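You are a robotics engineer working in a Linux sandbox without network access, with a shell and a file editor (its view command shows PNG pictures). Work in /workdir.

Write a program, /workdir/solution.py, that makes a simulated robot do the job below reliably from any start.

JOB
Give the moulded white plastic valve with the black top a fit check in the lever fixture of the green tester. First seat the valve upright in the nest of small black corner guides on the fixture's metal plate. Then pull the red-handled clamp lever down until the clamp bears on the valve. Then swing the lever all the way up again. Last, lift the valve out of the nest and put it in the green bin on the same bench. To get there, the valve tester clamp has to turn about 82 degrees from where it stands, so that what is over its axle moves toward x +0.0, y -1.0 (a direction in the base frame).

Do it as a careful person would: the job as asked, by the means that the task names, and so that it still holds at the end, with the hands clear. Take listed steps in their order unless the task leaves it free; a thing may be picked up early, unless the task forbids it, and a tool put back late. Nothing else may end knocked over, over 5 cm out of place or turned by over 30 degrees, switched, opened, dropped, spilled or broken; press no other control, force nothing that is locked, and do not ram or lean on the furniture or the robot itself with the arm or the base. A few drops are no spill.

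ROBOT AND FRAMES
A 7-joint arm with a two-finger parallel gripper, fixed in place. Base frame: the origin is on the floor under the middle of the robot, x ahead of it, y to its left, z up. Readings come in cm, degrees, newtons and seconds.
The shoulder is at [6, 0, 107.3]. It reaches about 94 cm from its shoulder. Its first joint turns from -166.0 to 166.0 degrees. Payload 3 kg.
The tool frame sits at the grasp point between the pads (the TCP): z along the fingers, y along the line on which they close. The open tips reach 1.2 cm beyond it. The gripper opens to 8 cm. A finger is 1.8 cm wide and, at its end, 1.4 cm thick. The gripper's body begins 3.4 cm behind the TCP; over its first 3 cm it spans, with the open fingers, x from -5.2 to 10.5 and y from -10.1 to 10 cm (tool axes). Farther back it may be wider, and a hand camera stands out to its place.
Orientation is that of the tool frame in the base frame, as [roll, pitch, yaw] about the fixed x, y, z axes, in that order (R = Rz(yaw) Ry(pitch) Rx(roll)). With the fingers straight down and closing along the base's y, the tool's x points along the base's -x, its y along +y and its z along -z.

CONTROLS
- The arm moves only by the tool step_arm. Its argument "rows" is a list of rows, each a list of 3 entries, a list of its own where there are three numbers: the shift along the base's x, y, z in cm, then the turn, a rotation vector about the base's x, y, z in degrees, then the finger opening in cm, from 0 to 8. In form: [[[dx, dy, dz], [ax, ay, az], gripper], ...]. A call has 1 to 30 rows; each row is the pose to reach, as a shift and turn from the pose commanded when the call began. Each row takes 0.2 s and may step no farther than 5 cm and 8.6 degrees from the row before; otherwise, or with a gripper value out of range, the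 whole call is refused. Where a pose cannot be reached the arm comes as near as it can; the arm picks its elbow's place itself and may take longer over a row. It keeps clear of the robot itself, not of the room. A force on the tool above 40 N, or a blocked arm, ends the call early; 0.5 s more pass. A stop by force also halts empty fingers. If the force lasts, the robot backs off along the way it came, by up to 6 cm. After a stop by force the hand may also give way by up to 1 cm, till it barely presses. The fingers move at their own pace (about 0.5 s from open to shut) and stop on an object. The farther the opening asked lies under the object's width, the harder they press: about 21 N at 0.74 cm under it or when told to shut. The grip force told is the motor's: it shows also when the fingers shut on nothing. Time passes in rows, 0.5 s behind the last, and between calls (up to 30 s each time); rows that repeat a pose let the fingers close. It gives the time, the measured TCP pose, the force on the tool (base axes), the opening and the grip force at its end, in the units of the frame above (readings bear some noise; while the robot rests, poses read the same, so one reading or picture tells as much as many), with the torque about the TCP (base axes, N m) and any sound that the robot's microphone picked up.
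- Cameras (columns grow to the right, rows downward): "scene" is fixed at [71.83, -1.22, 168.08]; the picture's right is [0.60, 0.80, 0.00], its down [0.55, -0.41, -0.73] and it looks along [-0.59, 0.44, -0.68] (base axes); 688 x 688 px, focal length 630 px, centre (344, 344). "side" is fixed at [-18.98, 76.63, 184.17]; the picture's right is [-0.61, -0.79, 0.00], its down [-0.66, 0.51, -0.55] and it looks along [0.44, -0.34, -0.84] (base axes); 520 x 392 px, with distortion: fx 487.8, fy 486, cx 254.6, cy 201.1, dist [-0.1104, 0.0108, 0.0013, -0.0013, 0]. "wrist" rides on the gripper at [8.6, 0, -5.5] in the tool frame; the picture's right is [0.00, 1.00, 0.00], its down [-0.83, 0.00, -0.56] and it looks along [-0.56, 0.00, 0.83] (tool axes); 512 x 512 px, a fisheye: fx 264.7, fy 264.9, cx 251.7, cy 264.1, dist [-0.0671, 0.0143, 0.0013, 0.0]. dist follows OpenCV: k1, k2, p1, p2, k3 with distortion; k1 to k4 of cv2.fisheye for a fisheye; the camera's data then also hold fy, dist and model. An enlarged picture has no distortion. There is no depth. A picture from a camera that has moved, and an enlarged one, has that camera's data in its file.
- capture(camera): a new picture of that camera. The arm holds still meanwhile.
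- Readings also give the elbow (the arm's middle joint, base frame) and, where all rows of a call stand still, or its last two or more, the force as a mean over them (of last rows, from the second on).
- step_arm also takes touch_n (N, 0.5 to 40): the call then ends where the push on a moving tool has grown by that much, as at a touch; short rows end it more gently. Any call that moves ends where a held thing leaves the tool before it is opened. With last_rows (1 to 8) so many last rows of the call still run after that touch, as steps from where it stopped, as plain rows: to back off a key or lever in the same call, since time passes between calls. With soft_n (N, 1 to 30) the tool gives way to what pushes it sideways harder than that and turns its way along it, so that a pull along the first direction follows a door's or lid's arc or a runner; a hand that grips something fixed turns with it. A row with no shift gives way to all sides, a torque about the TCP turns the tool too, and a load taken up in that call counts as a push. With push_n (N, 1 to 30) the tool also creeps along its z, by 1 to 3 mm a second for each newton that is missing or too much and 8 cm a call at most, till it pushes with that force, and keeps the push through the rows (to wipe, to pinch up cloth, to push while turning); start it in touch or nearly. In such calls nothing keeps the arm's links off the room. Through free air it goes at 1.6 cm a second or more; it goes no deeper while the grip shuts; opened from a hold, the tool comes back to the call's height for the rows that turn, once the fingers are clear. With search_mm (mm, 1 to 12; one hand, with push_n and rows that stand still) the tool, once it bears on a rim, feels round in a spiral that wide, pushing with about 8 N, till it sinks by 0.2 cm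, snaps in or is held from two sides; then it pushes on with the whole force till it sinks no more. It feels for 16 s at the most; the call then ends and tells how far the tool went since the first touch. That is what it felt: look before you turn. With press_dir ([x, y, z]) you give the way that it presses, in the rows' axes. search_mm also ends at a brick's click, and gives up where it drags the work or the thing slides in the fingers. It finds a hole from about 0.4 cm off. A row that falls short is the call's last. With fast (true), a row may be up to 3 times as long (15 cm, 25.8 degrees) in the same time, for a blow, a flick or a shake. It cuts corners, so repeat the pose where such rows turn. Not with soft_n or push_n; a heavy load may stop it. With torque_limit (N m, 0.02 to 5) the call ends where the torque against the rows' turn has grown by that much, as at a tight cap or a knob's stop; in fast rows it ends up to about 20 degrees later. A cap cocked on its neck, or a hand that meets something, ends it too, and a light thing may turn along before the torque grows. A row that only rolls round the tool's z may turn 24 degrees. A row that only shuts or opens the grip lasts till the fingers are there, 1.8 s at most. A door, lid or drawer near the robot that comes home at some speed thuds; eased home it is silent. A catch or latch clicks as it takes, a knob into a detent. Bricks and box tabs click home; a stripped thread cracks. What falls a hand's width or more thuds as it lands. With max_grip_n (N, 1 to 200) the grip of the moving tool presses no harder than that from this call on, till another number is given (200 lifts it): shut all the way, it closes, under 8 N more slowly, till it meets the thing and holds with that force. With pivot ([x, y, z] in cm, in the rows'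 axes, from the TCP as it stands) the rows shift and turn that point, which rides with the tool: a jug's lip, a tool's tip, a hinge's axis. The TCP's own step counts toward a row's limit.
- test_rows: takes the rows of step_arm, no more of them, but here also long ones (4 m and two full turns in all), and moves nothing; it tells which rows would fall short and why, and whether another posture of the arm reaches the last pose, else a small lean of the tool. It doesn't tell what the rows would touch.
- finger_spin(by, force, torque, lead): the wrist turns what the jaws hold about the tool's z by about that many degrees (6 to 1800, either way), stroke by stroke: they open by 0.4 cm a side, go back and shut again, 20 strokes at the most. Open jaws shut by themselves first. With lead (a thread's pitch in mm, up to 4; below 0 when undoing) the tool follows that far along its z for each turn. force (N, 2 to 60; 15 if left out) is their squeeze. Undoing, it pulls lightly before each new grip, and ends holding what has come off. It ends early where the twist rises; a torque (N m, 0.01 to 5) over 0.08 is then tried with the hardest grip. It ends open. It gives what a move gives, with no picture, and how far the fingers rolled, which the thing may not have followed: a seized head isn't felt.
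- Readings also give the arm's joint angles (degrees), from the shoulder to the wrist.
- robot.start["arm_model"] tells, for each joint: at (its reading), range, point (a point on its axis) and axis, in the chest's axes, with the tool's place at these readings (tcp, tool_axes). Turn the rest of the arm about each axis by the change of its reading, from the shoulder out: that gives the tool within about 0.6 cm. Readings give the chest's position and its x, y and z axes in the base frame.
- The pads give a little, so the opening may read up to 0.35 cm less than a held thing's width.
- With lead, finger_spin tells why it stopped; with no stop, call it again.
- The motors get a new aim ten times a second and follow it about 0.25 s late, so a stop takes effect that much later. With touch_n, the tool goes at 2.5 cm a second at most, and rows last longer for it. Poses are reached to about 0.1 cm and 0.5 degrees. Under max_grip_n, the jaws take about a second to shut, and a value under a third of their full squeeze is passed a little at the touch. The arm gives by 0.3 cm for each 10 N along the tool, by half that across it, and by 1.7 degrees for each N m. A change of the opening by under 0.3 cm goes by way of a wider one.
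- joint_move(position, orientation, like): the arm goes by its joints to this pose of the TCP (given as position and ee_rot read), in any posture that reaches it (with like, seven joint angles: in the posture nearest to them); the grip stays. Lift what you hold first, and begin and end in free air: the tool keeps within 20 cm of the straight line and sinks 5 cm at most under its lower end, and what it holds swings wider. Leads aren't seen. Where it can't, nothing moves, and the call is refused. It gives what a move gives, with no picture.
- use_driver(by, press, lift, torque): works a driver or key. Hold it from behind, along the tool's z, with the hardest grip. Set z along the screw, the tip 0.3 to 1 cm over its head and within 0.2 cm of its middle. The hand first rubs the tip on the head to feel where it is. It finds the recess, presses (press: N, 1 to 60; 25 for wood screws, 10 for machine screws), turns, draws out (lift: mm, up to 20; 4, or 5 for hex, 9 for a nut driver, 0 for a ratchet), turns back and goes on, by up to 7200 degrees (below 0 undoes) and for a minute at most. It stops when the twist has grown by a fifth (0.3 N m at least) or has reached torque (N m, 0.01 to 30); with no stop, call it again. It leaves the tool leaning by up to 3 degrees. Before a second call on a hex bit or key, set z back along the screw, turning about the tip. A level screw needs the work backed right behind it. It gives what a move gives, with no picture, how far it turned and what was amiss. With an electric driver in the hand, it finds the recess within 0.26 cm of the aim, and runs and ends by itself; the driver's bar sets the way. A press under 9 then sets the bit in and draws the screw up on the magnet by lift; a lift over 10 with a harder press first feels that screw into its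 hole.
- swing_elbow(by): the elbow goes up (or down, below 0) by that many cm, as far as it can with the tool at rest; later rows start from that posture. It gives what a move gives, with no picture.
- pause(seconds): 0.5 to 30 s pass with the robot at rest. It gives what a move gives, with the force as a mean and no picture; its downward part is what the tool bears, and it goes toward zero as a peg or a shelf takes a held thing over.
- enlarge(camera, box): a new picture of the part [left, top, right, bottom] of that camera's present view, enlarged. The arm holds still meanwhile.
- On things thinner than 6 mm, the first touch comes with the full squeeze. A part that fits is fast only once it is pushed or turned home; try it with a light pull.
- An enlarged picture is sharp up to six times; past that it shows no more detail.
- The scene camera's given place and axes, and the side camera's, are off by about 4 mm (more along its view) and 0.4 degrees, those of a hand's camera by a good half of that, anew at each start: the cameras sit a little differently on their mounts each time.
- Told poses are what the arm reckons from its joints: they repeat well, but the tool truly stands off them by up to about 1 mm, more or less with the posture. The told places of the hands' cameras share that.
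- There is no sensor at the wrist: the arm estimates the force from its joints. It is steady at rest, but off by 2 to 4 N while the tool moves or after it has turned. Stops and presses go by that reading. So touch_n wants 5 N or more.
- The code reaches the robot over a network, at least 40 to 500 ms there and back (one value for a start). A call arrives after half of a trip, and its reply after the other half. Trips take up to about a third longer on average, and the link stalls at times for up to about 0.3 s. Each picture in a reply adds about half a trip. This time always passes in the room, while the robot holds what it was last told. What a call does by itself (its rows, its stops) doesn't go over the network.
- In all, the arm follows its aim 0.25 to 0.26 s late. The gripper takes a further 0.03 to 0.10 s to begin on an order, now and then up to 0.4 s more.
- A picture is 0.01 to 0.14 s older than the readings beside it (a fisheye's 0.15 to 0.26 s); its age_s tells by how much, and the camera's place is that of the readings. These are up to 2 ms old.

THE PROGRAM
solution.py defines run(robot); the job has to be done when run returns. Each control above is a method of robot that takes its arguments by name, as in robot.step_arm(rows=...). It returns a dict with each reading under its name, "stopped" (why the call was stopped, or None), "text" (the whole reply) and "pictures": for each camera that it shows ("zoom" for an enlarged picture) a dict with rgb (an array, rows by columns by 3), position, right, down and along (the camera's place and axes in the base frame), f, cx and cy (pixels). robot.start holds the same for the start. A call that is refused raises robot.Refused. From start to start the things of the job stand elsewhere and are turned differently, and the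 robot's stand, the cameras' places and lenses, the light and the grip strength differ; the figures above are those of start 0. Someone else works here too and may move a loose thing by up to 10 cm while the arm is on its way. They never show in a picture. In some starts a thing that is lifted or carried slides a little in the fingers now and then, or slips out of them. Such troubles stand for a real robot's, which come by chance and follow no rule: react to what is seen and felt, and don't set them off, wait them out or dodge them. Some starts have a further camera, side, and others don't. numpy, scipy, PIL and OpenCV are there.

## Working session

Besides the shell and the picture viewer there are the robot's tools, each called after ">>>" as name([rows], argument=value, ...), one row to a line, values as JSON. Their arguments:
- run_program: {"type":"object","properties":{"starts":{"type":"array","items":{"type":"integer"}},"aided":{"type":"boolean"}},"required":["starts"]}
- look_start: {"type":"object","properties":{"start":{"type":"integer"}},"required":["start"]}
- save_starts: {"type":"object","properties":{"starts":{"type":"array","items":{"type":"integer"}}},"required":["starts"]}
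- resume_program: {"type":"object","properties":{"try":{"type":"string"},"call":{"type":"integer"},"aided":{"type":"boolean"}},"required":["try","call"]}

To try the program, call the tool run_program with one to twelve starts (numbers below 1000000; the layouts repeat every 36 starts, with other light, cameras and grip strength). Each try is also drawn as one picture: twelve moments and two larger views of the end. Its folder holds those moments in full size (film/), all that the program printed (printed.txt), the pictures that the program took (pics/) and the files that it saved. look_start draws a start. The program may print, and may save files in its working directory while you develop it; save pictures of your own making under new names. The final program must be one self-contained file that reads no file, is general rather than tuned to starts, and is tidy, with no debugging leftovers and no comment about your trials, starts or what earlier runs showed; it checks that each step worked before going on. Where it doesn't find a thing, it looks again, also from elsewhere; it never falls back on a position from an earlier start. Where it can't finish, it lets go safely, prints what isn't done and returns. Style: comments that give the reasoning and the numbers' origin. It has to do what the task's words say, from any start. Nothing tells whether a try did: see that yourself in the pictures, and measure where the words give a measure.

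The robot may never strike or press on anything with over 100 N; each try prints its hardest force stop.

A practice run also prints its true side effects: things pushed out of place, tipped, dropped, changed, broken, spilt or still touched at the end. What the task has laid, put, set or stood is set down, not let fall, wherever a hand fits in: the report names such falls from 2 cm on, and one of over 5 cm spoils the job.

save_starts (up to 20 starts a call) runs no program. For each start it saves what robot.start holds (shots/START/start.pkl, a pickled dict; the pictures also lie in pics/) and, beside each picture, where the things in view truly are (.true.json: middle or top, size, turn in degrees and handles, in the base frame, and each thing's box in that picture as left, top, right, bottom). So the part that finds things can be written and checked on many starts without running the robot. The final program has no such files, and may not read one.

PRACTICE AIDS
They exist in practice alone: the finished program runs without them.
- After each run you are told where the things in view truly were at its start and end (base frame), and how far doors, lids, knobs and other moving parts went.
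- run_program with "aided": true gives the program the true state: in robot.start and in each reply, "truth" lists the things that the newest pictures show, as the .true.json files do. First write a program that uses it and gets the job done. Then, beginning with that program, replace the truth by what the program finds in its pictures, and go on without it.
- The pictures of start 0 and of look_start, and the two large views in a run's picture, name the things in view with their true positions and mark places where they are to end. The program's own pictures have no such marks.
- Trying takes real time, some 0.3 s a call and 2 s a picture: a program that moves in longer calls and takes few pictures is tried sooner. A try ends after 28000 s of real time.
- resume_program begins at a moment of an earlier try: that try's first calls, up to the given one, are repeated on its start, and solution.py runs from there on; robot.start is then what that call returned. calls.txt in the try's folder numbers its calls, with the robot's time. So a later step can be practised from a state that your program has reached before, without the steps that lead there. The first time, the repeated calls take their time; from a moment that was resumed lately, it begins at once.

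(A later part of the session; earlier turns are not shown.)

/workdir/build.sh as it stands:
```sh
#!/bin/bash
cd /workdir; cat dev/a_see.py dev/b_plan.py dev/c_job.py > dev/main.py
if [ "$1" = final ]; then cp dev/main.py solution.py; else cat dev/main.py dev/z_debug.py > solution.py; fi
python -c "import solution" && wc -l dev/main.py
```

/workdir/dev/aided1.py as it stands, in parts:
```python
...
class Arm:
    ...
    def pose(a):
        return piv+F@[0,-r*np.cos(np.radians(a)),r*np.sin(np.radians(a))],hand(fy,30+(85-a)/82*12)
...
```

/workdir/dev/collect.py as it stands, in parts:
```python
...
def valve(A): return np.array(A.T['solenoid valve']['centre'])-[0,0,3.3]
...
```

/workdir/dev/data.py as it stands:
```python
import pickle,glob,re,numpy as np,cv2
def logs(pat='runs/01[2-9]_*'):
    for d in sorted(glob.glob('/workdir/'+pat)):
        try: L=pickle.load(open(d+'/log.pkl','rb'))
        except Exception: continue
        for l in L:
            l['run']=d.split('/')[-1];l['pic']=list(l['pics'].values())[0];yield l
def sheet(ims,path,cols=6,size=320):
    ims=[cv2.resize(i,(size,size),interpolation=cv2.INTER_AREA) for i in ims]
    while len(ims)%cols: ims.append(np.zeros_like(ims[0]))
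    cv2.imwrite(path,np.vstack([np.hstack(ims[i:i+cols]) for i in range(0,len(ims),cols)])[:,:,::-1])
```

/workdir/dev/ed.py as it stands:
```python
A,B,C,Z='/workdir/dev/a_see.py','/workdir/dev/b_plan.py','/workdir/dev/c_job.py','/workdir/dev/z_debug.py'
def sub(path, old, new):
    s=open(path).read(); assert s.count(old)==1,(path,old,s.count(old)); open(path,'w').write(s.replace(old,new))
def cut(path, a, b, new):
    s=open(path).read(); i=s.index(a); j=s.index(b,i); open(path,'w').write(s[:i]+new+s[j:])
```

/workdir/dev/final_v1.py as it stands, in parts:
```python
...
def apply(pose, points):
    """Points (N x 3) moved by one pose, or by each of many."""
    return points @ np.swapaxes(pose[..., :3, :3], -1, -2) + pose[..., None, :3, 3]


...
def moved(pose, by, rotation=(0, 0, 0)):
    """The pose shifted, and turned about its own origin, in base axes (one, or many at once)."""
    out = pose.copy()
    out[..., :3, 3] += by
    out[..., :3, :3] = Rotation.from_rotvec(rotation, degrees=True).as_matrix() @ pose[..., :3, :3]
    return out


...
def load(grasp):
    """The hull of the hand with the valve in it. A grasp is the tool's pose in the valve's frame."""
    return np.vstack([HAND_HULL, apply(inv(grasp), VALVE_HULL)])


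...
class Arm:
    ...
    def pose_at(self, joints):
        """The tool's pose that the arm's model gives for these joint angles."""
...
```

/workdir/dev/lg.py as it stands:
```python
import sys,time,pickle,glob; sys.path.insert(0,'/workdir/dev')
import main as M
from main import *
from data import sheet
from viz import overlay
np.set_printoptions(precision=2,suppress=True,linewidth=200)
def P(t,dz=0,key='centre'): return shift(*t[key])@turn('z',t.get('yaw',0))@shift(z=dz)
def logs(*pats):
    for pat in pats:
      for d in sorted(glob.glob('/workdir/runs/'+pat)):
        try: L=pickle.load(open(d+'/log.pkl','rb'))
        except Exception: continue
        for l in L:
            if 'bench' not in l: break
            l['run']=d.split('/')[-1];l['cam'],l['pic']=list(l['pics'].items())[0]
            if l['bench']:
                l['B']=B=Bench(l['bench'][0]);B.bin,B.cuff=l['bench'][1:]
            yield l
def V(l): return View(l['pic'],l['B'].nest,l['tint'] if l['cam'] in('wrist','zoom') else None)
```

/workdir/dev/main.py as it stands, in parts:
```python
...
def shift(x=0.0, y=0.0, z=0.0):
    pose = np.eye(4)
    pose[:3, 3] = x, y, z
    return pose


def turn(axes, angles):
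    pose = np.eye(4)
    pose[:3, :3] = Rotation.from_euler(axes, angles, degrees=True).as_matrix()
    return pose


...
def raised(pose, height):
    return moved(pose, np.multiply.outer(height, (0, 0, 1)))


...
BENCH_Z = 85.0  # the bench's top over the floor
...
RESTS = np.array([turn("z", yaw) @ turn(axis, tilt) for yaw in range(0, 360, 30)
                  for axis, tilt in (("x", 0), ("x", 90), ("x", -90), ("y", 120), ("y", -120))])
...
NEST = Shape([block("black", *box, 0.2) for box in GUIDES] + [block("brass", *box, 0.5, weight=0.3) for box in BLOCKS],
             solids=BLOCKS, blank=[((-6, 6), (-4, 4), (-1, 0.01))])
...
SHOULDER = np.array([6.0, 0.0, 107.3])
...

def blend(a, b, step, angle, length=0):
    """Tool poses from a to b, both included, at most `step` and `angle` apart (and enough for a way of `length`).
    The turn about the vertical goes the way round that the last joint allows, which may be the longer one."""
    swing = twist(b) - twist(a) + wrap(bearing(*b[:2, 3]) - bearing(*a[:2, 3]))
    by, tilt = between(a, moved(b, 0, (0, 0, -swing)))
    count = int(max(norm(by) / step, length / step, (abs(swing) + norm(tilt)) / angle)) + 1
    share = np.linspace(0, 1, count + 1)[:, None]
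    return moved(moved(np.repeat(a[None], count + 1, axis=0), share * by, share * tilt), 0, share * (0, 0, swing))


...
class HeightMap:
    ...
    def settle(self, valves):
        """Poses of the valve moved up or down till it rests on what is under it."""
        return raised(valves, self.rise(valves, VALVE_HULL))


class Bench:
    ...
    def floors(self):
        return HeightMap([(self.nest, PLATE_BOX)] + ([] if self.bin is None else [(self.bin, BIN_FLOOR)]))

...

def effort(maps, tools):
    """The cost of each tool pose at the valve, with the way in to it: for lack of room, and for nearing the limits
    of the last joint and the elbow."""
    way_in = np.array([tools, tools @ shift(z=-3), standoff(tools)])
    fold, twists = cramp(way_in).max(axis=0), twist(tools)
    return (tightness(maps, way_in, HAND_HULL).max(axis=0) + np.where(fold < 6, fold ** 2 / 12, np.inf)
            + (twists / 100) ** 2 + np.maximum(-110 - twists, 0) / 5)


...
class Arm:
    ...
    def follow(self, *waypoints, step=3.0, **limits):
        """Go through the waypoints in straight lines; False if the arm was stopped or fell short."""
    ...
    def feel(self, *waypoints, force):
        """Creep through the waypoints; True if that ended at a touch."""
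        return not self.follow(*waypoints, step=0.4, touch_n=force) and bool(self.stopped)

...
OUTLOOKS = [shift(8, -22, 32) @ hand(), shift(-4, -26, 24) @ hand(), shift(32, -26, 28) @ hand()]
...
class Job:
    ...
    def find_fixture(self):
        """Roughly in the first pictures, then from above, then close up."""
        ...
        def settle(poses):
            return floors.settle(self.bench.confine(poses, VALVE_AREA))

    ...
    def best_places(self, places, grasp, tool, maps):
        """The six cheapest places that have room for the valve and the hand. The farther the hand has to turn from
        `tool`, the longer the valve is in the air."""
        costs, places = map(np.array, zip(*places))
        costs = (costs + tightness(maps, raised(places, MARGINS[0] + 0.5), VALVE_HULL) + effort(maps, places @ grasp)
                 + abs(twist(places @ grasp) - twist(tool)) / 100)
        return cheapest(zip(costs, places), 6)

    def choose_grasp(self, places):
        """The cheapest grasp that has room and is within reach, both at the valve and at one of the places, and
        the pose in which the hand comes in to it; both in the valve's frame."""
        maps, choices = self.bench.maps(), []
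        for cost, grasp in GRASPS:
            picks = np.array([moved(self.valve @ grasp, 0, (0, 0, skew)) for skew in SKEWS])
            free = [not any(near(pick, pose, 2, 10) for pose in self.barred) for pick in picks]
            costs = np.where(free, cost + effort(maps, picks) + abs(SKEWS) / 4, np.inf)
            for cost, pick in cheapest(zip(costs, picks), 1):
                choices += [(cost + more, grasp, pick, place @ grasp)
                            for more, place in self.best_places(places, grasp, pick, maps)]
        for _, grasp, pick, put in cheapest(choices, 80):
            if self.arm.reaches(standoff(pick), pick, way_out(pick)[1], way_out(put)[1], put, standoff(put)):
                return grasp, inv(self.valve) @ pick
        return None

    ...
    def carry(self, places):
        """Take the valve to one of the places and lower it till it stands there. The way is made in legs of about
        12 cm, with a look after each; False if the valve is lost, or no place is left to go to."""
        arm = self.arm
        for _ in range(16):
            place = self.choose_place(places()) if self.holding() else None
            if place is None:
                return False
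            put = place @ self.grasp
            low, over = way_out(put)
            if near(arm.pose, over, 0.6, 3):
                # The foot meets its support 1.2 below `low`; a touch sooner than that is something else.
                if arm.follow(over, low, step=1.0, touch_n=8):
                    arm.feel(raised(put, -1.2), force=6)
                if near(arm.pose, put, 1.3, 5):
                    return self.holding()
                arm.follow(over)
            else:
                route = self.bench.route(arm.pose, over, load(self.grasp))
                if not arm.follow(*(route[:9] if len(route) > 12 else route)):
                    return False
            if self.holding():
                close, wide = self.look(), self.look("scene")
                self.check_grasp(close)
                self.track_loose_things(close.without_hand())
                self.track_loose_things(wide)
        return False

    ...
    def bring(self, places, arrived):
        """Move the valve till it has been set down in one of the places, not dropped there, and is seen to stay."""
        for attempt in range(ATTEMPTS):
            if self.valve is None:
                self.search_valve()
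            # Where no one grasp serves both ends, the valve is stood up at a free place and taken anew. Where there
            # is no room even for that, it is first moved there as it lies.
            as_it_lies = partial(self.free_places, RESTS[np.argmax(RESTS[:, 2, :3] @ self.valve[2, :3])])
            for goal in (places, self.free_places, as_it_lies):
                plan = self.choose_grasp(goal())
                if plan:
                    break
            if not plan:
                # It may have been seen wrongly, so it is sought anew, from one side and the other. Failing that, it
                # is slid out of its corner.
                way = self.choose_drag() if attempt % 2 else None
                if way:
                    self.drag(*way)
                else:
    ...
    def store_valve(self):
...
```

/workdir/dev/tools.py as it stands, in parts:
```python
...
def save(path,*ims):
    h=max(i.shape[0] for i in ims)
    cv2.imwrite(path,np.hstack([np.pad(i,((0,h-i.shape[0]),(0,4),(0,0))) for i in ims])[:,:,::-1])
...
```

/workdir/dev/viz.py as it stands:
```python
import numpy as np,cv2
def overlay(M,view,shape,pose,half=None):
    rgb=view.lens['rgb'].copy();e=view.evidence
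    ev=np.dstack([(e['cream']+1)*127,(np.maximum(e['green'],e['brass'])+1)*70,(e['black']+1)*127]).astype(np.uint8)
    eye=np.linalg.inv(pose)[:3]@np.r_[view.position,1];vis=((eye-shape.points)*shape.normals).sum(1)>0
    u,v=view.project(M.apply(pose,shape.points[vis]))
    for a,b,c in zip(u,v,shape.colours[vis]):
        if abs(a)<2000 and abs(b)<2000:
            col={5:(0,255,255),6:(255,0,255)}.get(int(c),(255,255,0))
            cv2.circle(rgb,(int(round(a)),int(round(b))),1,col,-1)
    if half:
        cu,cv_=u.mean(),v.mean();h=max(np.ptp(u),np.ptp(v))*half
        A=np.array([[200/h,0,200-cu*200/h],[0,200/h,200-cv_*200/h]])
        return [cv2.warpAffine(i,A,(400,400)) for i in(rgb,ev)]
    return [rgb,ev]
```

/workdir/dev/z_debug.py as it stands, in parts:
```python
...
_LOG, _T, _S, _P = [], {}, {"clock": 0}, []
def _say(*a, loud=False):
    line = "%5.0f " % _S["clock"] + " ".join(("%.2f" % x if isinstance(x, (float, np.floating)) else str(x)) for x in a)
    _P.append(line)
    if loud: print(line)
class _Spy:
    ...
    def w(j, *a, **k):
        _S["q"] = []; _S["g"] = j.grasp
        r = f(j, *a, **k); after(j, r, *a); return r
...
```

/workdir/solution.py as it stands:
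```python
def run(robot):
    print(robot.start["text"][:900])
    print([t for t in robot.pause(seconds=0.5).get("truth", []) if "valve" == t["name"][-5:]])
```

>>> resume_program(try="044_start748934", call=162)

```text
start 748934: the program ran to its end; ended at 288 s after 1 calls; force stops 1, the hardest at 41 N; side effects: valve is still touched; picture: runs/046_start748934/film.png
truly, at the start (base frame, cm): solenoid valve middle [14.6, 30.1, 88.3], turned -129.0 degrees; valve tester nest top [20.0, 63.0, 87.0], turned 0.0 degrees; valve tester clamp middle [20.0, 69.5, 106.8], turned to 85.0 degrees (shut -3.0, open 85.0); parts bin middle [68.9, 45.9, 88.0], turned 150.0 degrees
truly, at the end (base frame, cm): solenoid valve middle [35.4, 37.0, 88.3], turned -90.0 degrees; valve tester nest top [20.0, 63.0, 87.0], turned 0.0 degrees; valve tester clamp middle [20.0, 69.5, 106.8], turned to 85.0 degrees (shut -3.0, open 85.0); parts bin middle [68.9, 45.9, 88.0], turned 150.0 degrees; valve tester power switch middle [36.7, 54.9, 95.0], turned to 90.0 degrees (shut 0.0, open 90.0); valve tester air dial middle [44.5, 54.9, 95.0], turned to 0.0 degrees (shut 0.0, open 120.0); hose cuff middle [12.8, 38.0, 87.7], turned 90.0 degrees; valve tester start button middle [52.3, 55.4, 95.0], slid to -0.0 (shut 0.0, open 0.4); valve bench top drawer middle [31.0, 47.3, 67.3], slid to 0.0 (shut 0.0, open 38.2); valve tester right sealing cup middle [27.0, 63.0, 88.7], slid to -0.0 (shut 0.0, open 2.6); valve tester left sealing cup middle [13.0, 63.0, 88.7], slid to -0.0 (shut 0.0, open 2.6); valve bench middle drawer middle [31.0, 47.3, 54.8], slid to 0.0 (shut 0.0, open 38.2)
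truly, parts that move: valve tester clamp turns from -3 (shut) to 85 (open) degrees: 85 at the start, 85 to 85 on the way, 85 at the end; valve tester left sealing cup slides from 0 (shut) to 26 (open) mm: -0 at the start, -0 to -0 on the way, -0 at the end; valve tester right sealing cup slides from 0 (shut) to 26 (open) mm: -0 at the start, -0 to -0 on the way, -0 at the end; valve tester power switch turns from 0 (shut) to 90 (open) degrees: 90 at the start, 90 to 90 on the way, 90 at the end; valve tester air dial turns from 0 (shut) to 120 (open) degrees: 0 at the start, 0 to 0 on the way, 0 at the end; valve bench top drawer slides from 0 (shut) to 382 (open) mm: 0 at the start, 0 to 0 on the way, 0 at the end; valve tester start button slides from 0 (shut) to 4 (open) mm: -0 at the start, -0 to -0 on the way, -0 at the end; valve bench middle drawer slides from 0 (shut) to 382 (open) mm: 0 at the start, 0 to 0 on the way, 0 at the end
clock: 287.4
position: [35.92, 36.89, 90.11]
ee_rot: [-179.7, -60.2, 179.8]
contact_force: [-1.1, 0.1, -2.3]
wrist_torque: [-0.03, -0.07, 0.05]
width: 3.18
grip_force: 35.7
joint angles: [69.4, 37.3, -37.0, 105.2, 45.2, 106.0, 13.4]
elbow: [19.19, 21.12, 128.5]
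joints allow a turn about the tool's z of: [120.0, -230.0]
chest position: [-0.01, -0.0, 107.3]
chest axes: [[1.0, -0.0002, 0.0001], [0.0002, 1.0, -0.0002], [-0.0001, 0.0002, 1.0]]
stops so far: 2, the hardest at 41 N
stopped in row 2: the force on the tool passed its limit at 41 N (the readings are from after the stop); the commanded pose is now the measured one
[]
```

```bash
cd /workdir && cat > dev/t_tail.py <<'EOF'


def _test(robot):
    job = Job(robot)
    job.find_fixture()
    job.store_valve()
_run = _test
_f2 = Arm.follow
def _f3(a, *w, **k):
    r = _f2(a, *w, **k)
    if "leant" in _S["text"] or not r:
        _say("END", r, k, a.pose[:3, 3], "aim", w[-1][:3, 3], a.force, a.joints.round(), [l[:90] for l in _S["text"].split("\n") if "leant" in l or "stopped" in l or "short" in l], loud=True)
    return r
Arm.follow = _f3
EOF
cat dev/main.py dev/z_debug.py dev/t_tail.py > solution.py
```

```text
(no output)
```

>>> resume_program(try="044_start748934", call=115, aided=true)

```text
start 748934: the program ran to its end; ended at 454 s after 136 calls; force stops 0; side effects: none; picture: runs/047_start748934/film.png
truly, at the start (base frame, cm): solenoid valve middle [14.6, 30.1, 88.3], turned -129.0 degrees; valve tester nest top [20.0, 63.0, 87.0], turned 0.0 degrees; valve tester clamp middle [20.0, 69.5, 106.8], turned to 85.0 degrees (shut -3.0, open 85.0); parts bin middle [68.9, 45.9, 88.0], turned 150.0 degrees
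truly, at the end (base frame, cm): solenoid valve middle [68.8, 46.3, 88.6], turned -91.0 degrees; valve tester nest top [20.0, 63.0, 87.0], turned 0.0 degrees; valve tester clamp middle [20.0, 69.5, 106.8], turned to 85.0 degrees (shut -3.0, open 85.0); parts bin middle [68.9, 45.9, 88.0], turned 150.0 degrees; valve tester start button middle [52.3, 55.4, 95.0], slid to -0.0 (shut 0.0, open 0.4); valve tester air dial middle [44.5, 54.9, 95.0], turned to 0.0 degrees (shut 0.0, open 120.0); valve tester power switch middle [36.7, 54.9, 95.0], turned to 90.0 degrees (shut 0.0, open 90.0)
truly, parts that move: valve tester clamp turns from -3 (shut) to 85 (open) degrees: 85 at the start, 85 to 85 on the way, 85 at the end; valve tester left sealing cup slides from 0 (shut) to 26 (open) mm: -0 at the start, -0 to -0 on the way, -0 at the end; valve tester right sealing cup slides from 0 (shut) to 26 (open) mm: -0 at the start, -0 to -0 on the way, -0 at the end; valve tester power switch turns from 0 (shut) to 90 (open) degrees: 90 at the start, 90 to 90 on the way, 90 at the end; valve tester air dial turns from 0 (shut) to 120 (open) degrees: 0 at the start, 0 to 0 on the way, 0 at the end; valve bench top drawer slides from 0 (shut) to 382 (open) mm: 0 at the start, 0 to 0 on the way, 0 at the end; valve tester start button slides from 0 (shut) to 4 (open) mm: -0 at the start, -0 to -0 on the way, -0 at the end; valve bench middle drawer slides from 0 (shut) to 382 (open) mm: 0 at the start, 0 to 0 on the way, 0 at the end
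, 0) 228
  258 valve [0.83, 0.83] [-1.5 -8.   1.6] yaw -7 tilt 90 err [ 0.1 -0.2] -1 ttilt 90
  279 STOP stopped in row 9: the held thing left the tool; the commande [25.3 40.1 92.3]
  279 END False {} [25.3 40.1 92.3] aim [26.3 39.  92.3] [ 1.2  0.1 -1.4] [ 67.  11.  -9. 126.  16.  73.  19.] ['stopped in row 9: the held thing left the tool; the commanded pose is now the measured one']
  279 carry False 0.00 [  5.2 -22.9   5.3] ya [ 1.2  0.1 -1.4]
  279 carry False 0.00 [  5.2 -22.9   5.3] ya [ 1.2  0.1 -1.4]
  279 carry False 0.00 [  5.2 -22.9   5.3] ya [ 1.2  0.1 -1.4]
  288 valve [0.69, 0.69] [  1.6 -22.   -0.4] yaw -40 tilt 90 err [-0. -0.] 0 ttilt 90
  288 grasp ('side 180 lean 95 at [0.  1.3 1.4]', 160, 'skew', 0) 228
  300 valve [0.89, 0.9] [  1.6 -21.9  -0.4] yaw -39 tilt 90 err [0. 0.] 1 ttilt 90
  322 END False {'step': 0.4, 'touch_n': 6} [27.9 37.6 88. ] aim [27.9 37.7 86.7] [1.1 0.7 0. ] [  79.    2.  -20.  150.   12.   29. -101.] ['stopped in row 5: the force on the tool changed by as much as was asked; the commanded pos']
  324 grasp ('side 180 lean 44 at [0.  0.5 2. ]', 89, 'skew', 0) 228
  329 valve [0.67, 0.67] [  9.  -25.9  -0.4] yaw -121 tilt 90 err [0.1 0.1] 0 ttilt 90
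  340 STOP stopped in row 10: the held thing left the tool; the command [22.7 43.6 91.5]
  340 END False {} [22.7 43.6 91.5] aim [22.7 43.6 91.5] [-1.4 -0.6 -1.2] [ 73.   4.  -0. 138. -21.  46. -51.] ['stopped in row 10: the held thing left the tool; the commanded pose is now the measured on']
  340 carry False 0.00 [  2.7 -19.4   4.5] ya [-1.4 -0.6 -1.2]
  340 carry False 0.00 [  2.7 -19.4   4.5] ya [-1.4 -0.6 -1.2]
  340 carry False 0.00 [  2.7 -19.4   4.5] ya [-1.4 -0.6 -1.2]
  347 valve [0.6, 0.61] [  4.4 -21.8  -0.4] yaw -126 tilt 90 err [0.  0.1] 0 ttilt 90
  347 grasp ('side -0 lean -66 at [-0.   0.6  1.8]', -89, 'skew', 15) 228
  359 valve [0.81, 0.81] [  4.1 -21.7  -0.4] yaw -127 tilt 90 err [-0.3  0.2] -1 ttilt 90
  389 END False {'step': 0.4, 'touch_n': 6} [36.7 37.  91.1] aim [36.7 37.  88.9] [-0.7  0.3  0.4] [-10.  50.  54. 105.   7.  92.  48.] ['stopped in row 3: the force on the tool changed by as much as was asked; the commanded pos']
  403 elbow [-34.  33.  90.  99. -33.  82. -30.] [ 21.   5.  18. 101.  -2.  74. -50.] 0.08 None
  441 END False {'step': 0.4, 'touch_n': 6} [68.9 46.2 90.1] aim [69.  46.1 88.9] [ 0.5 -0.3  0.2] [ 23.  50.  21.  74. -32.  50.  55.] ['stopped in row 6: the force on the tool changed by as much as was asked; the commanded pos']
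```

```bash
cd /workdir && cat > dev/t_tail2.py <<'EOF'


def run(robot):
    np.set_printoptions(precision=1, suppress=True)
    arm = Arm(robot); arm.opening = 0
    print("at", arm.pose[:3, 3], arm.force, arm.joints.round())
    over = arm.pose.copy(); over[:3, 3] = 37.5, 37.1, 92.1
    low = over @ shift(z=2.1)
    for limit in (8, 8, 8, 12, None):
        arm.follow(over); f0 = arm.force
        r = arm.follow(over, low, step=1.0, **({"touch_n": limit} if limit else {}))
        print(limit, r, f0, arm.pose[:3, 3], arm.force, str(arm.stopped)[:50])
    for _ in range(3):
        print("feel", arm.feel(raised(low, -2.4), force=6), arm.pose[:3, 3], arm.force)
    arm.follow(over)
EOF
cat dev/main.py dev/t_tail2.py > solution.py
```

```text
(no output)
```

>>> resume_program(try="044_start748934", call=160)

```text
start 748934: the program ran to its end; ended at 302 s after 14 calls; force stops 0; side effects: valve is still touched; picture: runs/048_start748934/film.png
truly, at the start (base frame, cm): solenoid valve middle [14.6, 30.1, 88.3], turned -129.0 degrees; valve tester nest top [20.0, 63.0, 87.0], turned 0.0 degrees; valve tester clamp middle [20.0, 69.5, 106.8], turned to 85.0 degrees (shut -3.0, open 85.0); parts bin middle [68.9, 45.9, 88.0], turned 150.0 degrees
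truly, at the end (base frame, cm): solenoid valve middle [35.2, 37.2, 89.4], turned -90.0 degrees; valve tester nest top [20.0, 63.0, 87.0], turned 0.0 degrees; valve tester clamp middle [20.0, 69.5, 106.8], turned to 85.0 degrees (shut -3.0, open 85.0); parts bin middle [68.9, 45.9, 88.0], turned 150.0 degrees; valve tester power switch middle [36.7, 54.9, 95.0], turned to 90.0 degrees (shut 0.0, open 90.0); valve tester air dial middle [44.5, 54.9, 95.0], turned to 0.0 degrees (shut 0.0, open 120.0); valve tester start button middle [52.3, 55.4, 95.0], slid to -0.0 (shut 0.0, open 0.4); hose cuff middle [12.8, 38.0, 87.7], turned 90.0 degrees; valve bench top drawer middle [31.0, 47.3, 67.3], slid to 0.0 (shut 0.0, open 38.2); valve tester right sealing cup middle [27.0, 63.0, 88.7], slid to -0.0 (shut 0.0, open 2.6); valve tester left sealing cup middle [13.0, 63.0, 88.7], slid to -0.0 (shut 0.0, open 2.6); valve bench middle drawer middle [31.0, 47.3, 54.8], slid to 0.0 (shut 0.0, open 38.2)
truly, parts that move: valve tester clamp turns from -3 (shut) to 85 (open) degrees: 85 at the start, 85 to 85 on the way, 85 at the end; valve tester power switch turns from 0 (shut) to 90 (open) degrees: 90 at the start, 90 to 90 on the way, 90 at the end; valve tester left sealing cup slides from 0 (shut) to 26 (open) mm: -0 at the start, -0 to -0 on the way, -0 at the end; valve tester right sealing cup slides from 0 (shut) to 26 (open) mm: -0 at the start, -0 to -0 on the way, -0 at the end; valve tester air dial turns from 0 (shut) to 120 (open) degrees: 0 at the start, 0 to 0 on the way, 0 at the end; valve tester start button slides from 0 (shut) to 4 (open) mm: -0 at the start, -0 to -0 on the way, -0 at the end; valve bench top drawer slides from 0 (shut) to 382 (open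) mm: 0 at the start, 0 to 0 on the way, 0 at the end; valve bench middle drawer slides from 0 (shut) to 382 (open) mm: 0 at the start, 0 to 0 on the way, 0 at the end
at [37.8 36.8 91.4] [ 9.9 -1.  36.1] [ 67.  38. -37. 101.  44. 109.  14.]
8 False [ 6.2 -1.9 17.2] [36.7 37.2 91.4] [-0.8 -0.4  0.7] stopped in row 3: the force on the tool changed by
8 False [-1.2 -0.9 -1.4] [35.9 37.1 91.4] [ 0.6  0.  -0.5] stopped in row 5: the force on the tool changed by
8 False [-1.8  0.1 -2.6] [35.9 37.1 91.4] [1.9 0.9 1.1] stopped in row 5: the force on the tool changed by
12 True [ 0.2  1.2 -0.8] [35.8 37.2 91.4] [ 4.8 -0.5  6.9] None
None True [ 0.8 -0.5 -1.6] [35.9 37.1 91.4] [5.9 0.4 7.5] None
feel True [35.8 37.1 91.4] [-0.1  0.2 -0.3]
feel True [35.8 37.1 91.4] [ 0.1 -0.4  0.7]
feel True [35.8 37.1 91.4] [ 0.3 -0.4  0.3]
```

```bash
cd /workdir && cp dev/final_v1.py solution.py && cat > dev/e43.py <<'EOF'
from lg import *
import re
class R: pass
r = R(); r.start = pickle.load(open('/workdir/shots/26/start.pkl', 'rb')); arm = Arm(r); model = r.start['arm_model']
print(np.array(model['point']).round(1).tolist(), np.array(model['axis']).round(2).tolist())
def chain(joints):
    pose = shift(*r.start['chest position']); out = []
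    for at, point, axis, angle in zip(model['at'], model['point'], model['axis'], joints):
        pose = pose @ moved(shift(*point), 0, np.divide(axis, norm(axis)) * (angle - at)) @ inv(shift(*point))
        out.append((apply(pose, np.array([point]))[0], pose[:3, :3] @ axis))
    return out
cases = {'CONTACT': [156.2, -83.9, -108.0, 139.2, -149.0, 18.7, -124.7], 'put': [69.4, 37.3, -37, 105.2, 45.2, 106, 13.4], 'put2': [-10, 50, 54, 105, 7, 92, 48],
         'put3': [29, 70, 84, 121, -116, 129, -43], 'put4': [3, 58, 92, 129, -100, 84, -68]}
for f in sorted(glob.glob('/workdir/runs/0[234]*/trace.txt')):
    lean = 14
    for line in open(f):
        m = re.search(r"grasp \('side (\S+) lean (\S+)", line)
        if m: lean = float(m.group(2))
        m = re.search(r"pick True \S+ \[([^\]]*)\]", line)
        if m: cases[f.split('/')[-2] + line[:5] + ' %d' % lean] = np.array(m.group(1).split(), float)
rows = []
for k, j in cases.items():
    c = chain(j); t = arm.pose_at(j); rows.append((c[5][0][2], k, np.round(j).astype(int).tolist(), 'tcp', t[:3, 3].round(0), 'tilt %.0f' % np.degrees(np.arccos(-t[2, 2])), 'wrist', c[5][0].round(1), 'ax6z %.2f' % c[5][1][2], 'elbow z %.0f' % c[3][0][2]))
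for x in sorted(rows, key=lambda x: x[0])[:10]: print(*x[1:])
EOF
cd dev && python e43.py
```

```text
[[6.0, 0.0, 0.0], [6.0, 0.0, 0.0], [-1.1, -2.4, 30.7], [6.3, 0.8, 32.6], [40.7, 16.2, 43.6], [40.7, 16.2, 43.6], [48.8, 19.8, 33.0]] [[0.0, 0.0, 1.0], [-0.32, 0.95, 0.0], [-0.22, -0.08, 0.97], [-0.4, 0.92, -0.02], [0.91, 0.4, 0.07], [-0.4, 0.92, -0.0], [0.0, 0.0, -1.0]]
CONTACT [156, -84, -108, 139, -149, 19, -125] tcp [19. 50. 91.] tilt 62 wrist [29.6 30.8 96. ] ax6z -0.73 elbow z 108
032_start82  167 -48 [50, 30, 24, 124, -24, -17, -179] tcp [19. 66. 94.] tilt 47 wrist [ 20.3  45.3 101.6] ax6z -0.00 elbow z 131
032_start82  192 -48 [47, 29, 25, 126, -32, -18, -175] tcp [19. 65. 94.] tilt 47 wrist [ 21.4  43.9 101.6] ax6z -0.06 elbow z 131
038_start567890  212 -66 [1, 68, 74, 119, -161, 23, -86] tcp [20. 63. 94.] tilt 66 wrist [ 28.7  44.5 103.2] ax6z -0.91 elbow z 117
put2 [-10, 50, 54, 105, 7, 92, 48] tcp [36. 37. 91.] tilt 66 wrist [ 52.7  30.8 105. ] ax6z 0.68 elbow z 124
047_start748934  266 -66 [68, 7, 10, 145, 11, 4, -16] tcp [18. 52. 92.] tilt 24 wrist [ 13.8  36.5 107.7] ax6z 0.11 elbow z 138
put [69, 37, -37, 105, 45, 106, 13] tcp [36. 37. 90.] tilt 60 wrist [ 49.6  34.9 107.8] ax6z 0.20 elbow z 128
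022_start1  215 44 [137, -50, -85, 158, 72, -13, 46] tcp [30. 35. 90.] tilt 46 wrist [ 24.8  23.7 108.7] ax6z 0.52 elbow z 128
027_start54  100 44 [60, 0, 6, 152, 75, 47, 40] tcp [15. 41. 90.] tilt 46 wrist [ 19.6  30.7 108.9] ax6z 0.45 elbow z 139
047_start748934  336 44 [79, 9, -2, 139, -51, 62, -35] tcp [26. 39. 90.] tilt 46 wrist [ 15.1  39.4 109. ] ax6z -0.42 elbow z 137
```

```bash
cd /workdir/dev && python - <<'EOF'
from ed import *
sub(B, '''def blend(a, b, step, angle, length=0):
''', '''def sags(tools):
    """Whether the forearm may touch the bench. Its end reaches 11 round a joint that is 8.8 off the tool's axis at
    the wrist, on the shoulder's side: so under it, where flat fingers point away from the shoulder."""
    wrist = (tools @ shift(z=-20.7))[..., :3, 3]
    outward = (wrist - SHOULDER)[..., :2]
    away = (tools[..., :2, 2] * outward).sum(axis=-1) / norm(outward, axis=-1)
    return wrist[..., 2] - 8.8 * away < BENCH_Z + 11


def blend(a, b, step, angle, length=0):
''')
sub(B, '''def effort(maps, tools):
    """The cost of each tool pose at the valve, with the way in to it: for lack of room, and for nearing the limits
    of the last joint and the elbow."""
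''', '''LAST_RESORT = 100  # more than all other costs of a plan come to


def effort(maps, tools):
    """The cost of each tool pose at the valve, with the way in to it: for lack of room, for nearing the limits
    of the last joint and the elbow, and for a low forearm."""
''')
sub(B, '''np.maximum(-110 - twists, 0) / 5)
''', '''np.maximum(-110 - twists, 0) / 5 + LAST_RESORT * sags(tools))
''')
sub(C, '''    def choose_grasp(self, places):
        """The cheapest grasp that has room and is within reach, both at the valve and at one of the places, and
        the pose in which the hand comes in to it; both in the valve's frame."""
''', '''    def choose_grasp(self, places, limit):
        """The cheapest grasp under the limit that has room and is within reach, both at the valve and at one of the
        places, and the pose in which the hand comes in to it; both in the valve's frame."""
''')
sub(C, '''for more, place in self.best_places(places, grasp, pick, maps)]
''', '''for more, place in self.best_places(places, grasp, pick, maps) if cost + more < limit]
''')
sub(C, '''            for goal in (places, self.free_places, as_it_lies):
                plan = self.choose_grasp(goal())
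''', '''            for limit, goal in itertools.product((LAST_RESORT, np.inf), (places, self.free_places, as_it_lies)):
                plan = self.choose_grasp(goal(), limit)
''')
sub(C, '''        12 cm, with a look after each; False if the valve is lost, or no place is left to go to."""
        arm = self.arm
''', '''        12 cm, with a look after each; False if the valve is lost, or does not get down to any place."""
        arm, balked = self.arm, False
''')
sub(C, '''                # The foot meets its support 1.2 below `low`; a touch sooner than that is something else.
''', '''                # The foot meets its support 1.2 below `low`. At a touch sooner than that, something is in the way or
                # the valve has slid down in the fingers; that is worth one more look and try.
''')
sub(C, '''                arm.follow(over)
            else:
''', '''                arm.follow(over)
                if balked:
                    return False
                balked = True
            else:
''')
EOF
cd .. && ./build.sh && awk 'length>120' dev/main.py; cat > dev/e44.py <<'EOF'
from lg import *
# which goal and limit serve lying valves on the open bench and the plate (reach not checked)
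l = [l for l in logs('038_start98')][-1]
class A:
    pose = l['B'].nest @ OUTLOOKS[0]
    def reaches(s, *w): return True
j = Job.__new__(Job); j.arm, j.bench, j.barred = A(), l['B'], []
t0 = time.time(); part = int(sys.argv[1])
for x, y in [((-1.5, -8), (5, -22)), ((22, -24), (0, -13))][part]:
    for tilt in (90, -90):
        row = []
        for yaw in range(0, 360, 45):
            j.valve = j.bench.floors().settle((j.bench.nest @ shift(x, y) @ turn('z', yaw) @ turn('x', tilt))[None])[0]
            lies = partial(j.free_places, RESTS[np.argmax(RESTS[:, 2, :3] @ j.valve[2, :3])])
            for k, (limit, goal) in enumerate(itertools.product((LAST_RESORT, np.inf), (j.nest_places, j.free_places, lies))):
                plan = j.choose_grasp(goal(), limit)
                if plan: break
            row.append('%s/%d' % ('nest free lies NEST FREE LIES'.split()[k], np.degrees(np.arccos(-(j.valve @ plan[0])[2, 2]))) if plan else 'none')
        print(x, y, tilt, *row, flush=True)
print(time.time() - t0)
EOF
cd dev; (OMP_NUM_THREADS=1 timeout 500 python e44.py 0 & OMP_NUM_THREADS=1 timeout 500 python e44.py 1; wait)
```

```text
1153 dev/main.py
22 -24 90 nest/46 nest/46 nest/46 free/16 lies/5 nest/46 nest/46 nest/46
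-1.5 -8 90 nest/46 nest/46 lies/5 lies/10 lies/5 free/16 nest/46 nest/46
22 -24 -90 lies/5 nest/46 nest/46 nest/46 nest/46 nest/46 nest/46 free/16
0 -13 90 nest/46 nest/62 lies/5 lies/5 free/16 nest/46 nest/46 nest/46
-1.5 -8 -90 lies/5 free/16 nest/46 nest/46 nest/46 nest/46 lies/5 lies/10
0 -13 -90 free/16 nest/46 nest/46 nest/46 nest/46 nest/62 lies/5 lies/5
33.746867179870605
5 -22 90 nest/46 nest/46 nest/46 free/24 free/16 free/24 free/24 free/24
5 -22 -90 free/16 free/24 free/24 free/24 nest/46 nest/46 nest/46 free/24
50.651586055755615
```

```bash
cd /workdir/dev; sed 's/^t0 = time.time();/M.LAST_RESORT = 0; t0 = time.time();/' e44.py > e45.py; (OMP_NUM_THREADS=1 timeout 500 python e45.py 0 & OMP_NUM_THREADS=1 timeout 500 python e45.py 1; wait) | sort; cd ..; cat dev/main.py dev/z_debug.py dev/t_tail.py > solution.py
```

```text
-1.5 -8 -90 lies/5 nest/16 nest/46 nest/46 nest/46 nest/62 lies/5 lies/10
-1.5 -8 90 nest/46 nest/62 lies/5 lies/10 lies/5 nest/16 nest/46 nest/46
0 -13 -90 nest/16 nest/46 nest/46 nest/46 nest/46 nest/62 lies/5 lies/5
0 -13 90 nest/46 nest/62 lies/5 lies/5 nest/16 nest/46 nest/46 nest/46
22 -24 -90 lies/5 nest/46 nest/46 nest/46 nest/46 nest/46 nest/46 nest/16
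22 -24 90 nest/46 nest/46 nest/46 nest/16 lies/5 nest/46 nest/46 nest/46
26.30415678024292
27.494958639144897
5 -22 -90 nest/16 nest/16 nest/24 nest/24 nest/46 nest/46 nest/46 nest/24
5 -22 90 nest/46 nest/46 nest/46 nest/24 nest/16 nest/16 nest/24 nest/24
```

>>> resume_program(try="044_start748934", call=100, aided=true)

```text
start 748934: the program ran to its end; ended at 383 s after 98 calls; force stops 0; side effects: none; picture: runs/049_start748934/film.png
truly, at the start (base frame, cm): solenoid valve middle [14.6, 30.1, 88.3], turned -129.0 degrees; valve tester nest top [20.0, 63.0, 87.0], turned 0.0 degrees; valve tester clamp middle [20.0, 69.5, 106.8], turned to 85.0 degrees (shut -3.0, open 85.0); parts bin middle [68.9, 45.9, 88.0], turned 150.0 degrees
truly, at the end (base frame, cm): solenoid valve middle [69.1, 46.2, 88.6], turned -91.0 degrees; valve tester nest top [20.0, 63.0, 87.0], turned 0.0 degrees; valve tester clamp middle [20.0, 69.5, 106.8], turned to 85.0 degrees (shut -3.0, open 85.0); parts bin middle [68.9, 45.9, 88.0], turned 150.0 degrees; valve tester start button middle [52.3, 55.4, 95.0], slid to -0.0 (shut 0.0, open 0.4); valve tester air dial middle [44.5, 54.9, 95.0], turned to 0.0 degrees (shut 0.0, open 120.0); valve tester power switch middle [36.7, 54.9, 95.0], turned to 90.0 degrees (shut 0.0, open 90.0)
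truly, parts that move: valve tester clamp turns from -3 (shut) to 85 (open) degrees: 85 at the start, -0.7 to 85 on the way, 85 at the end; valve tester power switch turns from 0 (shut) to 90 (open) degrees: 90 at the start, 90 to 90 on the way, 90 at the end; valve tester air dial turns from 0 (shut) to 120 (open) degrees: 0 at the start, 0 to 0 on the way, 0 at the end; valve tester start button slides from 0 (shut) to 4 (open) mm: -0 at the start, -0 to -0 on the way, -0 at the end; valve tester right sealing cup slides from 0 (shut) to 26 (open) mm: -0 at the start, -0 to -0 on the way, -0 at the end; valve tester left sealing cup slides from 0 (shut) to 26 (open) mm: -0 at the start, -0 to -0 on the way, -0 at the end; valve bench top drawer slides from 0 (shut) to 382 (open) mm: 0 at the start, 0 to 0 on the way, 0 at the end; valve bench middle drawer slides from 0 (shut) to 382 (open) mm: 0 at the start, 0 to 0 on the way, 0 at the end
  210 valve [0.78, 0.79] [-1.5 -8.   1.6] yaw -6 tilt 90 err [ 0.1 -0.2] 0 ttilt 90
  210 grasp ('side -0 lean -66 at [-0.   0.6  1.8]', 7, 'skew', 0) 228
  228 valve [0.82, 0.82] [-1.5 -8.   1.6] yaw -7 tilt 90 err [ 0.1 -0.2] -1 ttilt 90
  274 held [0.03, 0.52] fit [-1.9  0.1  0.4] side -0 lean -66 a true [-3.7  0.   1.5] 6 tcp [ 11.5 -25.9   5.4]  ADOPTED
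  287 END False {'step': 1.0, 'touch_n': 8} [37.5 37.  92.3] aim [35.6 37.  91.3] [ 1.3 -0.7 -1.6] [ 45.  35. -12. 100.  37. 107.  22.] ['stopped in row 2: the force on the tool changed by as much as was asked; the commanded pos']
  294 END False {'step': 1.0, 'touch_n': 8} [37.1 37.1 92.1] aim [35.6 37.  91.3] [0.2 0.8 3.5] [ 45.  34. -11. 101.  37. 107.  22.] ['stopped in row 3: the force on the tool changed by as much as was asked; the commanded pos']
  295 carry False 3.17 [ 17.4 -26.    5.1] ya [-2.2 -0.1  2.9]
  297 END False {'step': 1.0, 'touch_n': 8} [37.3 37.  92.2] aim [35.6 37.  91.3] [1.1 0.5 4.2] [ 45.  34. -11. 101.  37. 106.  22.] ['stopped in row 3: the force on the tool changed by as much as was asked; the commanded pos']
  304 END False {'step': 1.0, 'touch_n': 8} [37.3 37.  92.1] aim [35.6 37.  91.3] [0.1 0.9 3. ] [ 45.  34. -11. 100.  37. 107.  22.] ['stopped in row 3: the force on the tool changed by as much as was asked; the commanded pos']
  305 carry False 3.17 [ 17.5 -26.    5.2] ya [-1.5  1.   0.5]
  305 carry False 3.17 [ 17.5 -26.    5.2] ya [-1.5  1.   0.5]
  307 END False {'step': 0.4, 'touch_n': 6} [37.6 37.  92.1] aim [37.5 37.  89.2] [0.3 0.4 0.9] [ 44.  35. -11. 100.  37. 107.  22.] ['stopped in row 2: the force on the tool changed by as much as was asked; the commanded pos']
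  329 pick False 5.95 [ 42.  -8.  11. 144. -16.  37.  66.] 0.00
  329 grasp ('side -0 lean 0 at [0.  0.  1.5]', -49, 'skew', 0) 54
  372 END False {'step': 0.4, 'touch_n': 6} [69.1 46.1 90.1] aim [69.  46.1 88.9] [-0.2  0.5 -0.4] [37. 56. -1. 57.  1. 67. 37.] ['stopped in row 5: the force on the tool changed by as much as was asked; the commanded pos']
```

```bash
cd /workdir && grep "held\|pick\|valve\|carry" runs/049_start748934/trace.txt | cut -c1-150 | head -24; cd dev; cat > e46.py <<'EOF'
from lg import *
from PIL import Image, ImageDraw
L = [l for l in logs('049_start748934') if l['tag'] == 'carry' and l['cam'] == 'wrist' and l['clock'] < 300]
L = [L[i] for i in np.linspace(0, len(L) - 1, 6).round().astype(int)]
S = Image.new('RGB', (3 * 400, 2 * 300))
for i, l in enumerate(L):
    im = Image.fromarray(l['pic']['rgb'][200:440, 92:412]).resize((400, 300)); ImageDraw.Draw(im).text((4, 4), '%.0f s tilt %.0f' % (l['clock'], np.degrees(np.arccos(-l['tool'][2, 2]))), fill=(255, 0, 0)); S.paste(im, (i % 3 * 400, i // 3 * 300))
S.save('/tmp/v.png')
EOF
python e46.py
```

```text
  210 valve [0.78, 0.79] [-1.5 -8.   1.6] yaw -6 tilt 90 err [ 0.1 -0.2] 0 ttilt 90
  228 valve [0.82, 0.82] [-1.5 -8.   1.6] yaw -7 tilt 90 err [ 0.1 -0.2] -1 ttilt 90
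  238 pick True 3.18 [ 65.   7.  13. 145.  10.   5. -16.] 0.00
  243 held [0.6, 0.59] fit [-0.8  0.1  1. ] side 0 lean -62 at true [-1.7  0.1  1.4] 70 tcp [  0.5 -14.9   5.6]  
  251 held [0.58, 0.58] fit [-0.9  0.1  1.2] side -0 lean -63 a true [-1.6  0.   1.4] 49 tcp [  2.9 -19.1   5.5]  
  260 held [0.56, 0.57] fit [-0.7  0.1  1. ] side -0 lean -62 a true [-1.6  0.1  1.5] 29 tcp [  5.5 -23.2   5.3]  
  267 held [0.06, 0.42] fit [-0.8  0.1  0.3] side -0 lean -51 a true [-3.5  0.1  1.7] 0 tcp [  9.9 -25.2   5.2]  
  274 held [0.03, 0.52] fit [-1.9  0.1  0.4] side -0 lean -66 a true [-3.7  0.   1.5] 6 tcp [ 11.5 -25.9   5.4]  ADOPTED
  281 held [0.54, 0.48] fit [-0.7  0.1 -1.1] side 0 lean -73 at true [-3.7  0.1  1.6] 6 tcp [ 17.4 -26.1   5.4]  
  288 held [0.56, 0.51] fit [-0.7  0.1 -1. ] side 0 lean -73 at true [-3.6  0.1  1.3] 2 tcp [ 17.4 -26.    5.3]  
  295 carry False 3.17 [ 17.4 -26.    5.1] ya [-2.2 -0.1  2.9]
  298 held [0.55, 0.52] fit [-1.2  0.1 -0.3] side 0 lean -68 at true [-3.6  0.   1.2] 0 tcp [ 17.5 -26.    5.1]  
  305 carry False 3.17 [ 17.5 -26.    5.2] ya [-1.5  1.   0.5]
  305 carry False 3.17 [ 17.5 -26.    5.2] ya [-1.5  1.   0.5]
  329 valve [0.88, 0.87] [ 18.  -26.    1.3] yaw -90 tilt 0 err [0.1 0.1] 1
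  329 pick False 5.95 [ 42.  -8.  11. 144. -16.  37.  66.] 0.00
  337 valve [0.87, 0.87] [ 17.8 -26.    1.3] yaw -91 tilt 0 err [-0.1  0. ] -0
  346 pick True 3.18 [ 41.   2.   8. 139.  -1.  39.  51.] 0.00
  350 held [0.88, 0.89] fit [-0.1  0.   1.5] side -0 lean 2 at  true [-0.   0.   1.5] 0 tcp [ 29.3 -24.4   6.2]  
  357 held [0.88, 0.9] fit [-0.2  0.1  1.5] side -0 lean 3 at  true [-0.1  0.1  1.5] 0 tcp [ 38.7 -25.   10.3]  
  365 held [0.88, 0.89] fit [-0.2  0.1  1.5] side -0 lean 1 at  true [-0.   0.1  1.5] 0 tcp [ 49.  -17.    6.4]  
  372 carry True 3.18 [ 49.  -16.9   3.1] ya [-0.2  0.5 -0.4]
  381 valve [0.73, 0.77] [ 49.1 -16.9   1.6] yaw -92 tilt 0 err [ 0.1 -0. ] -1
```

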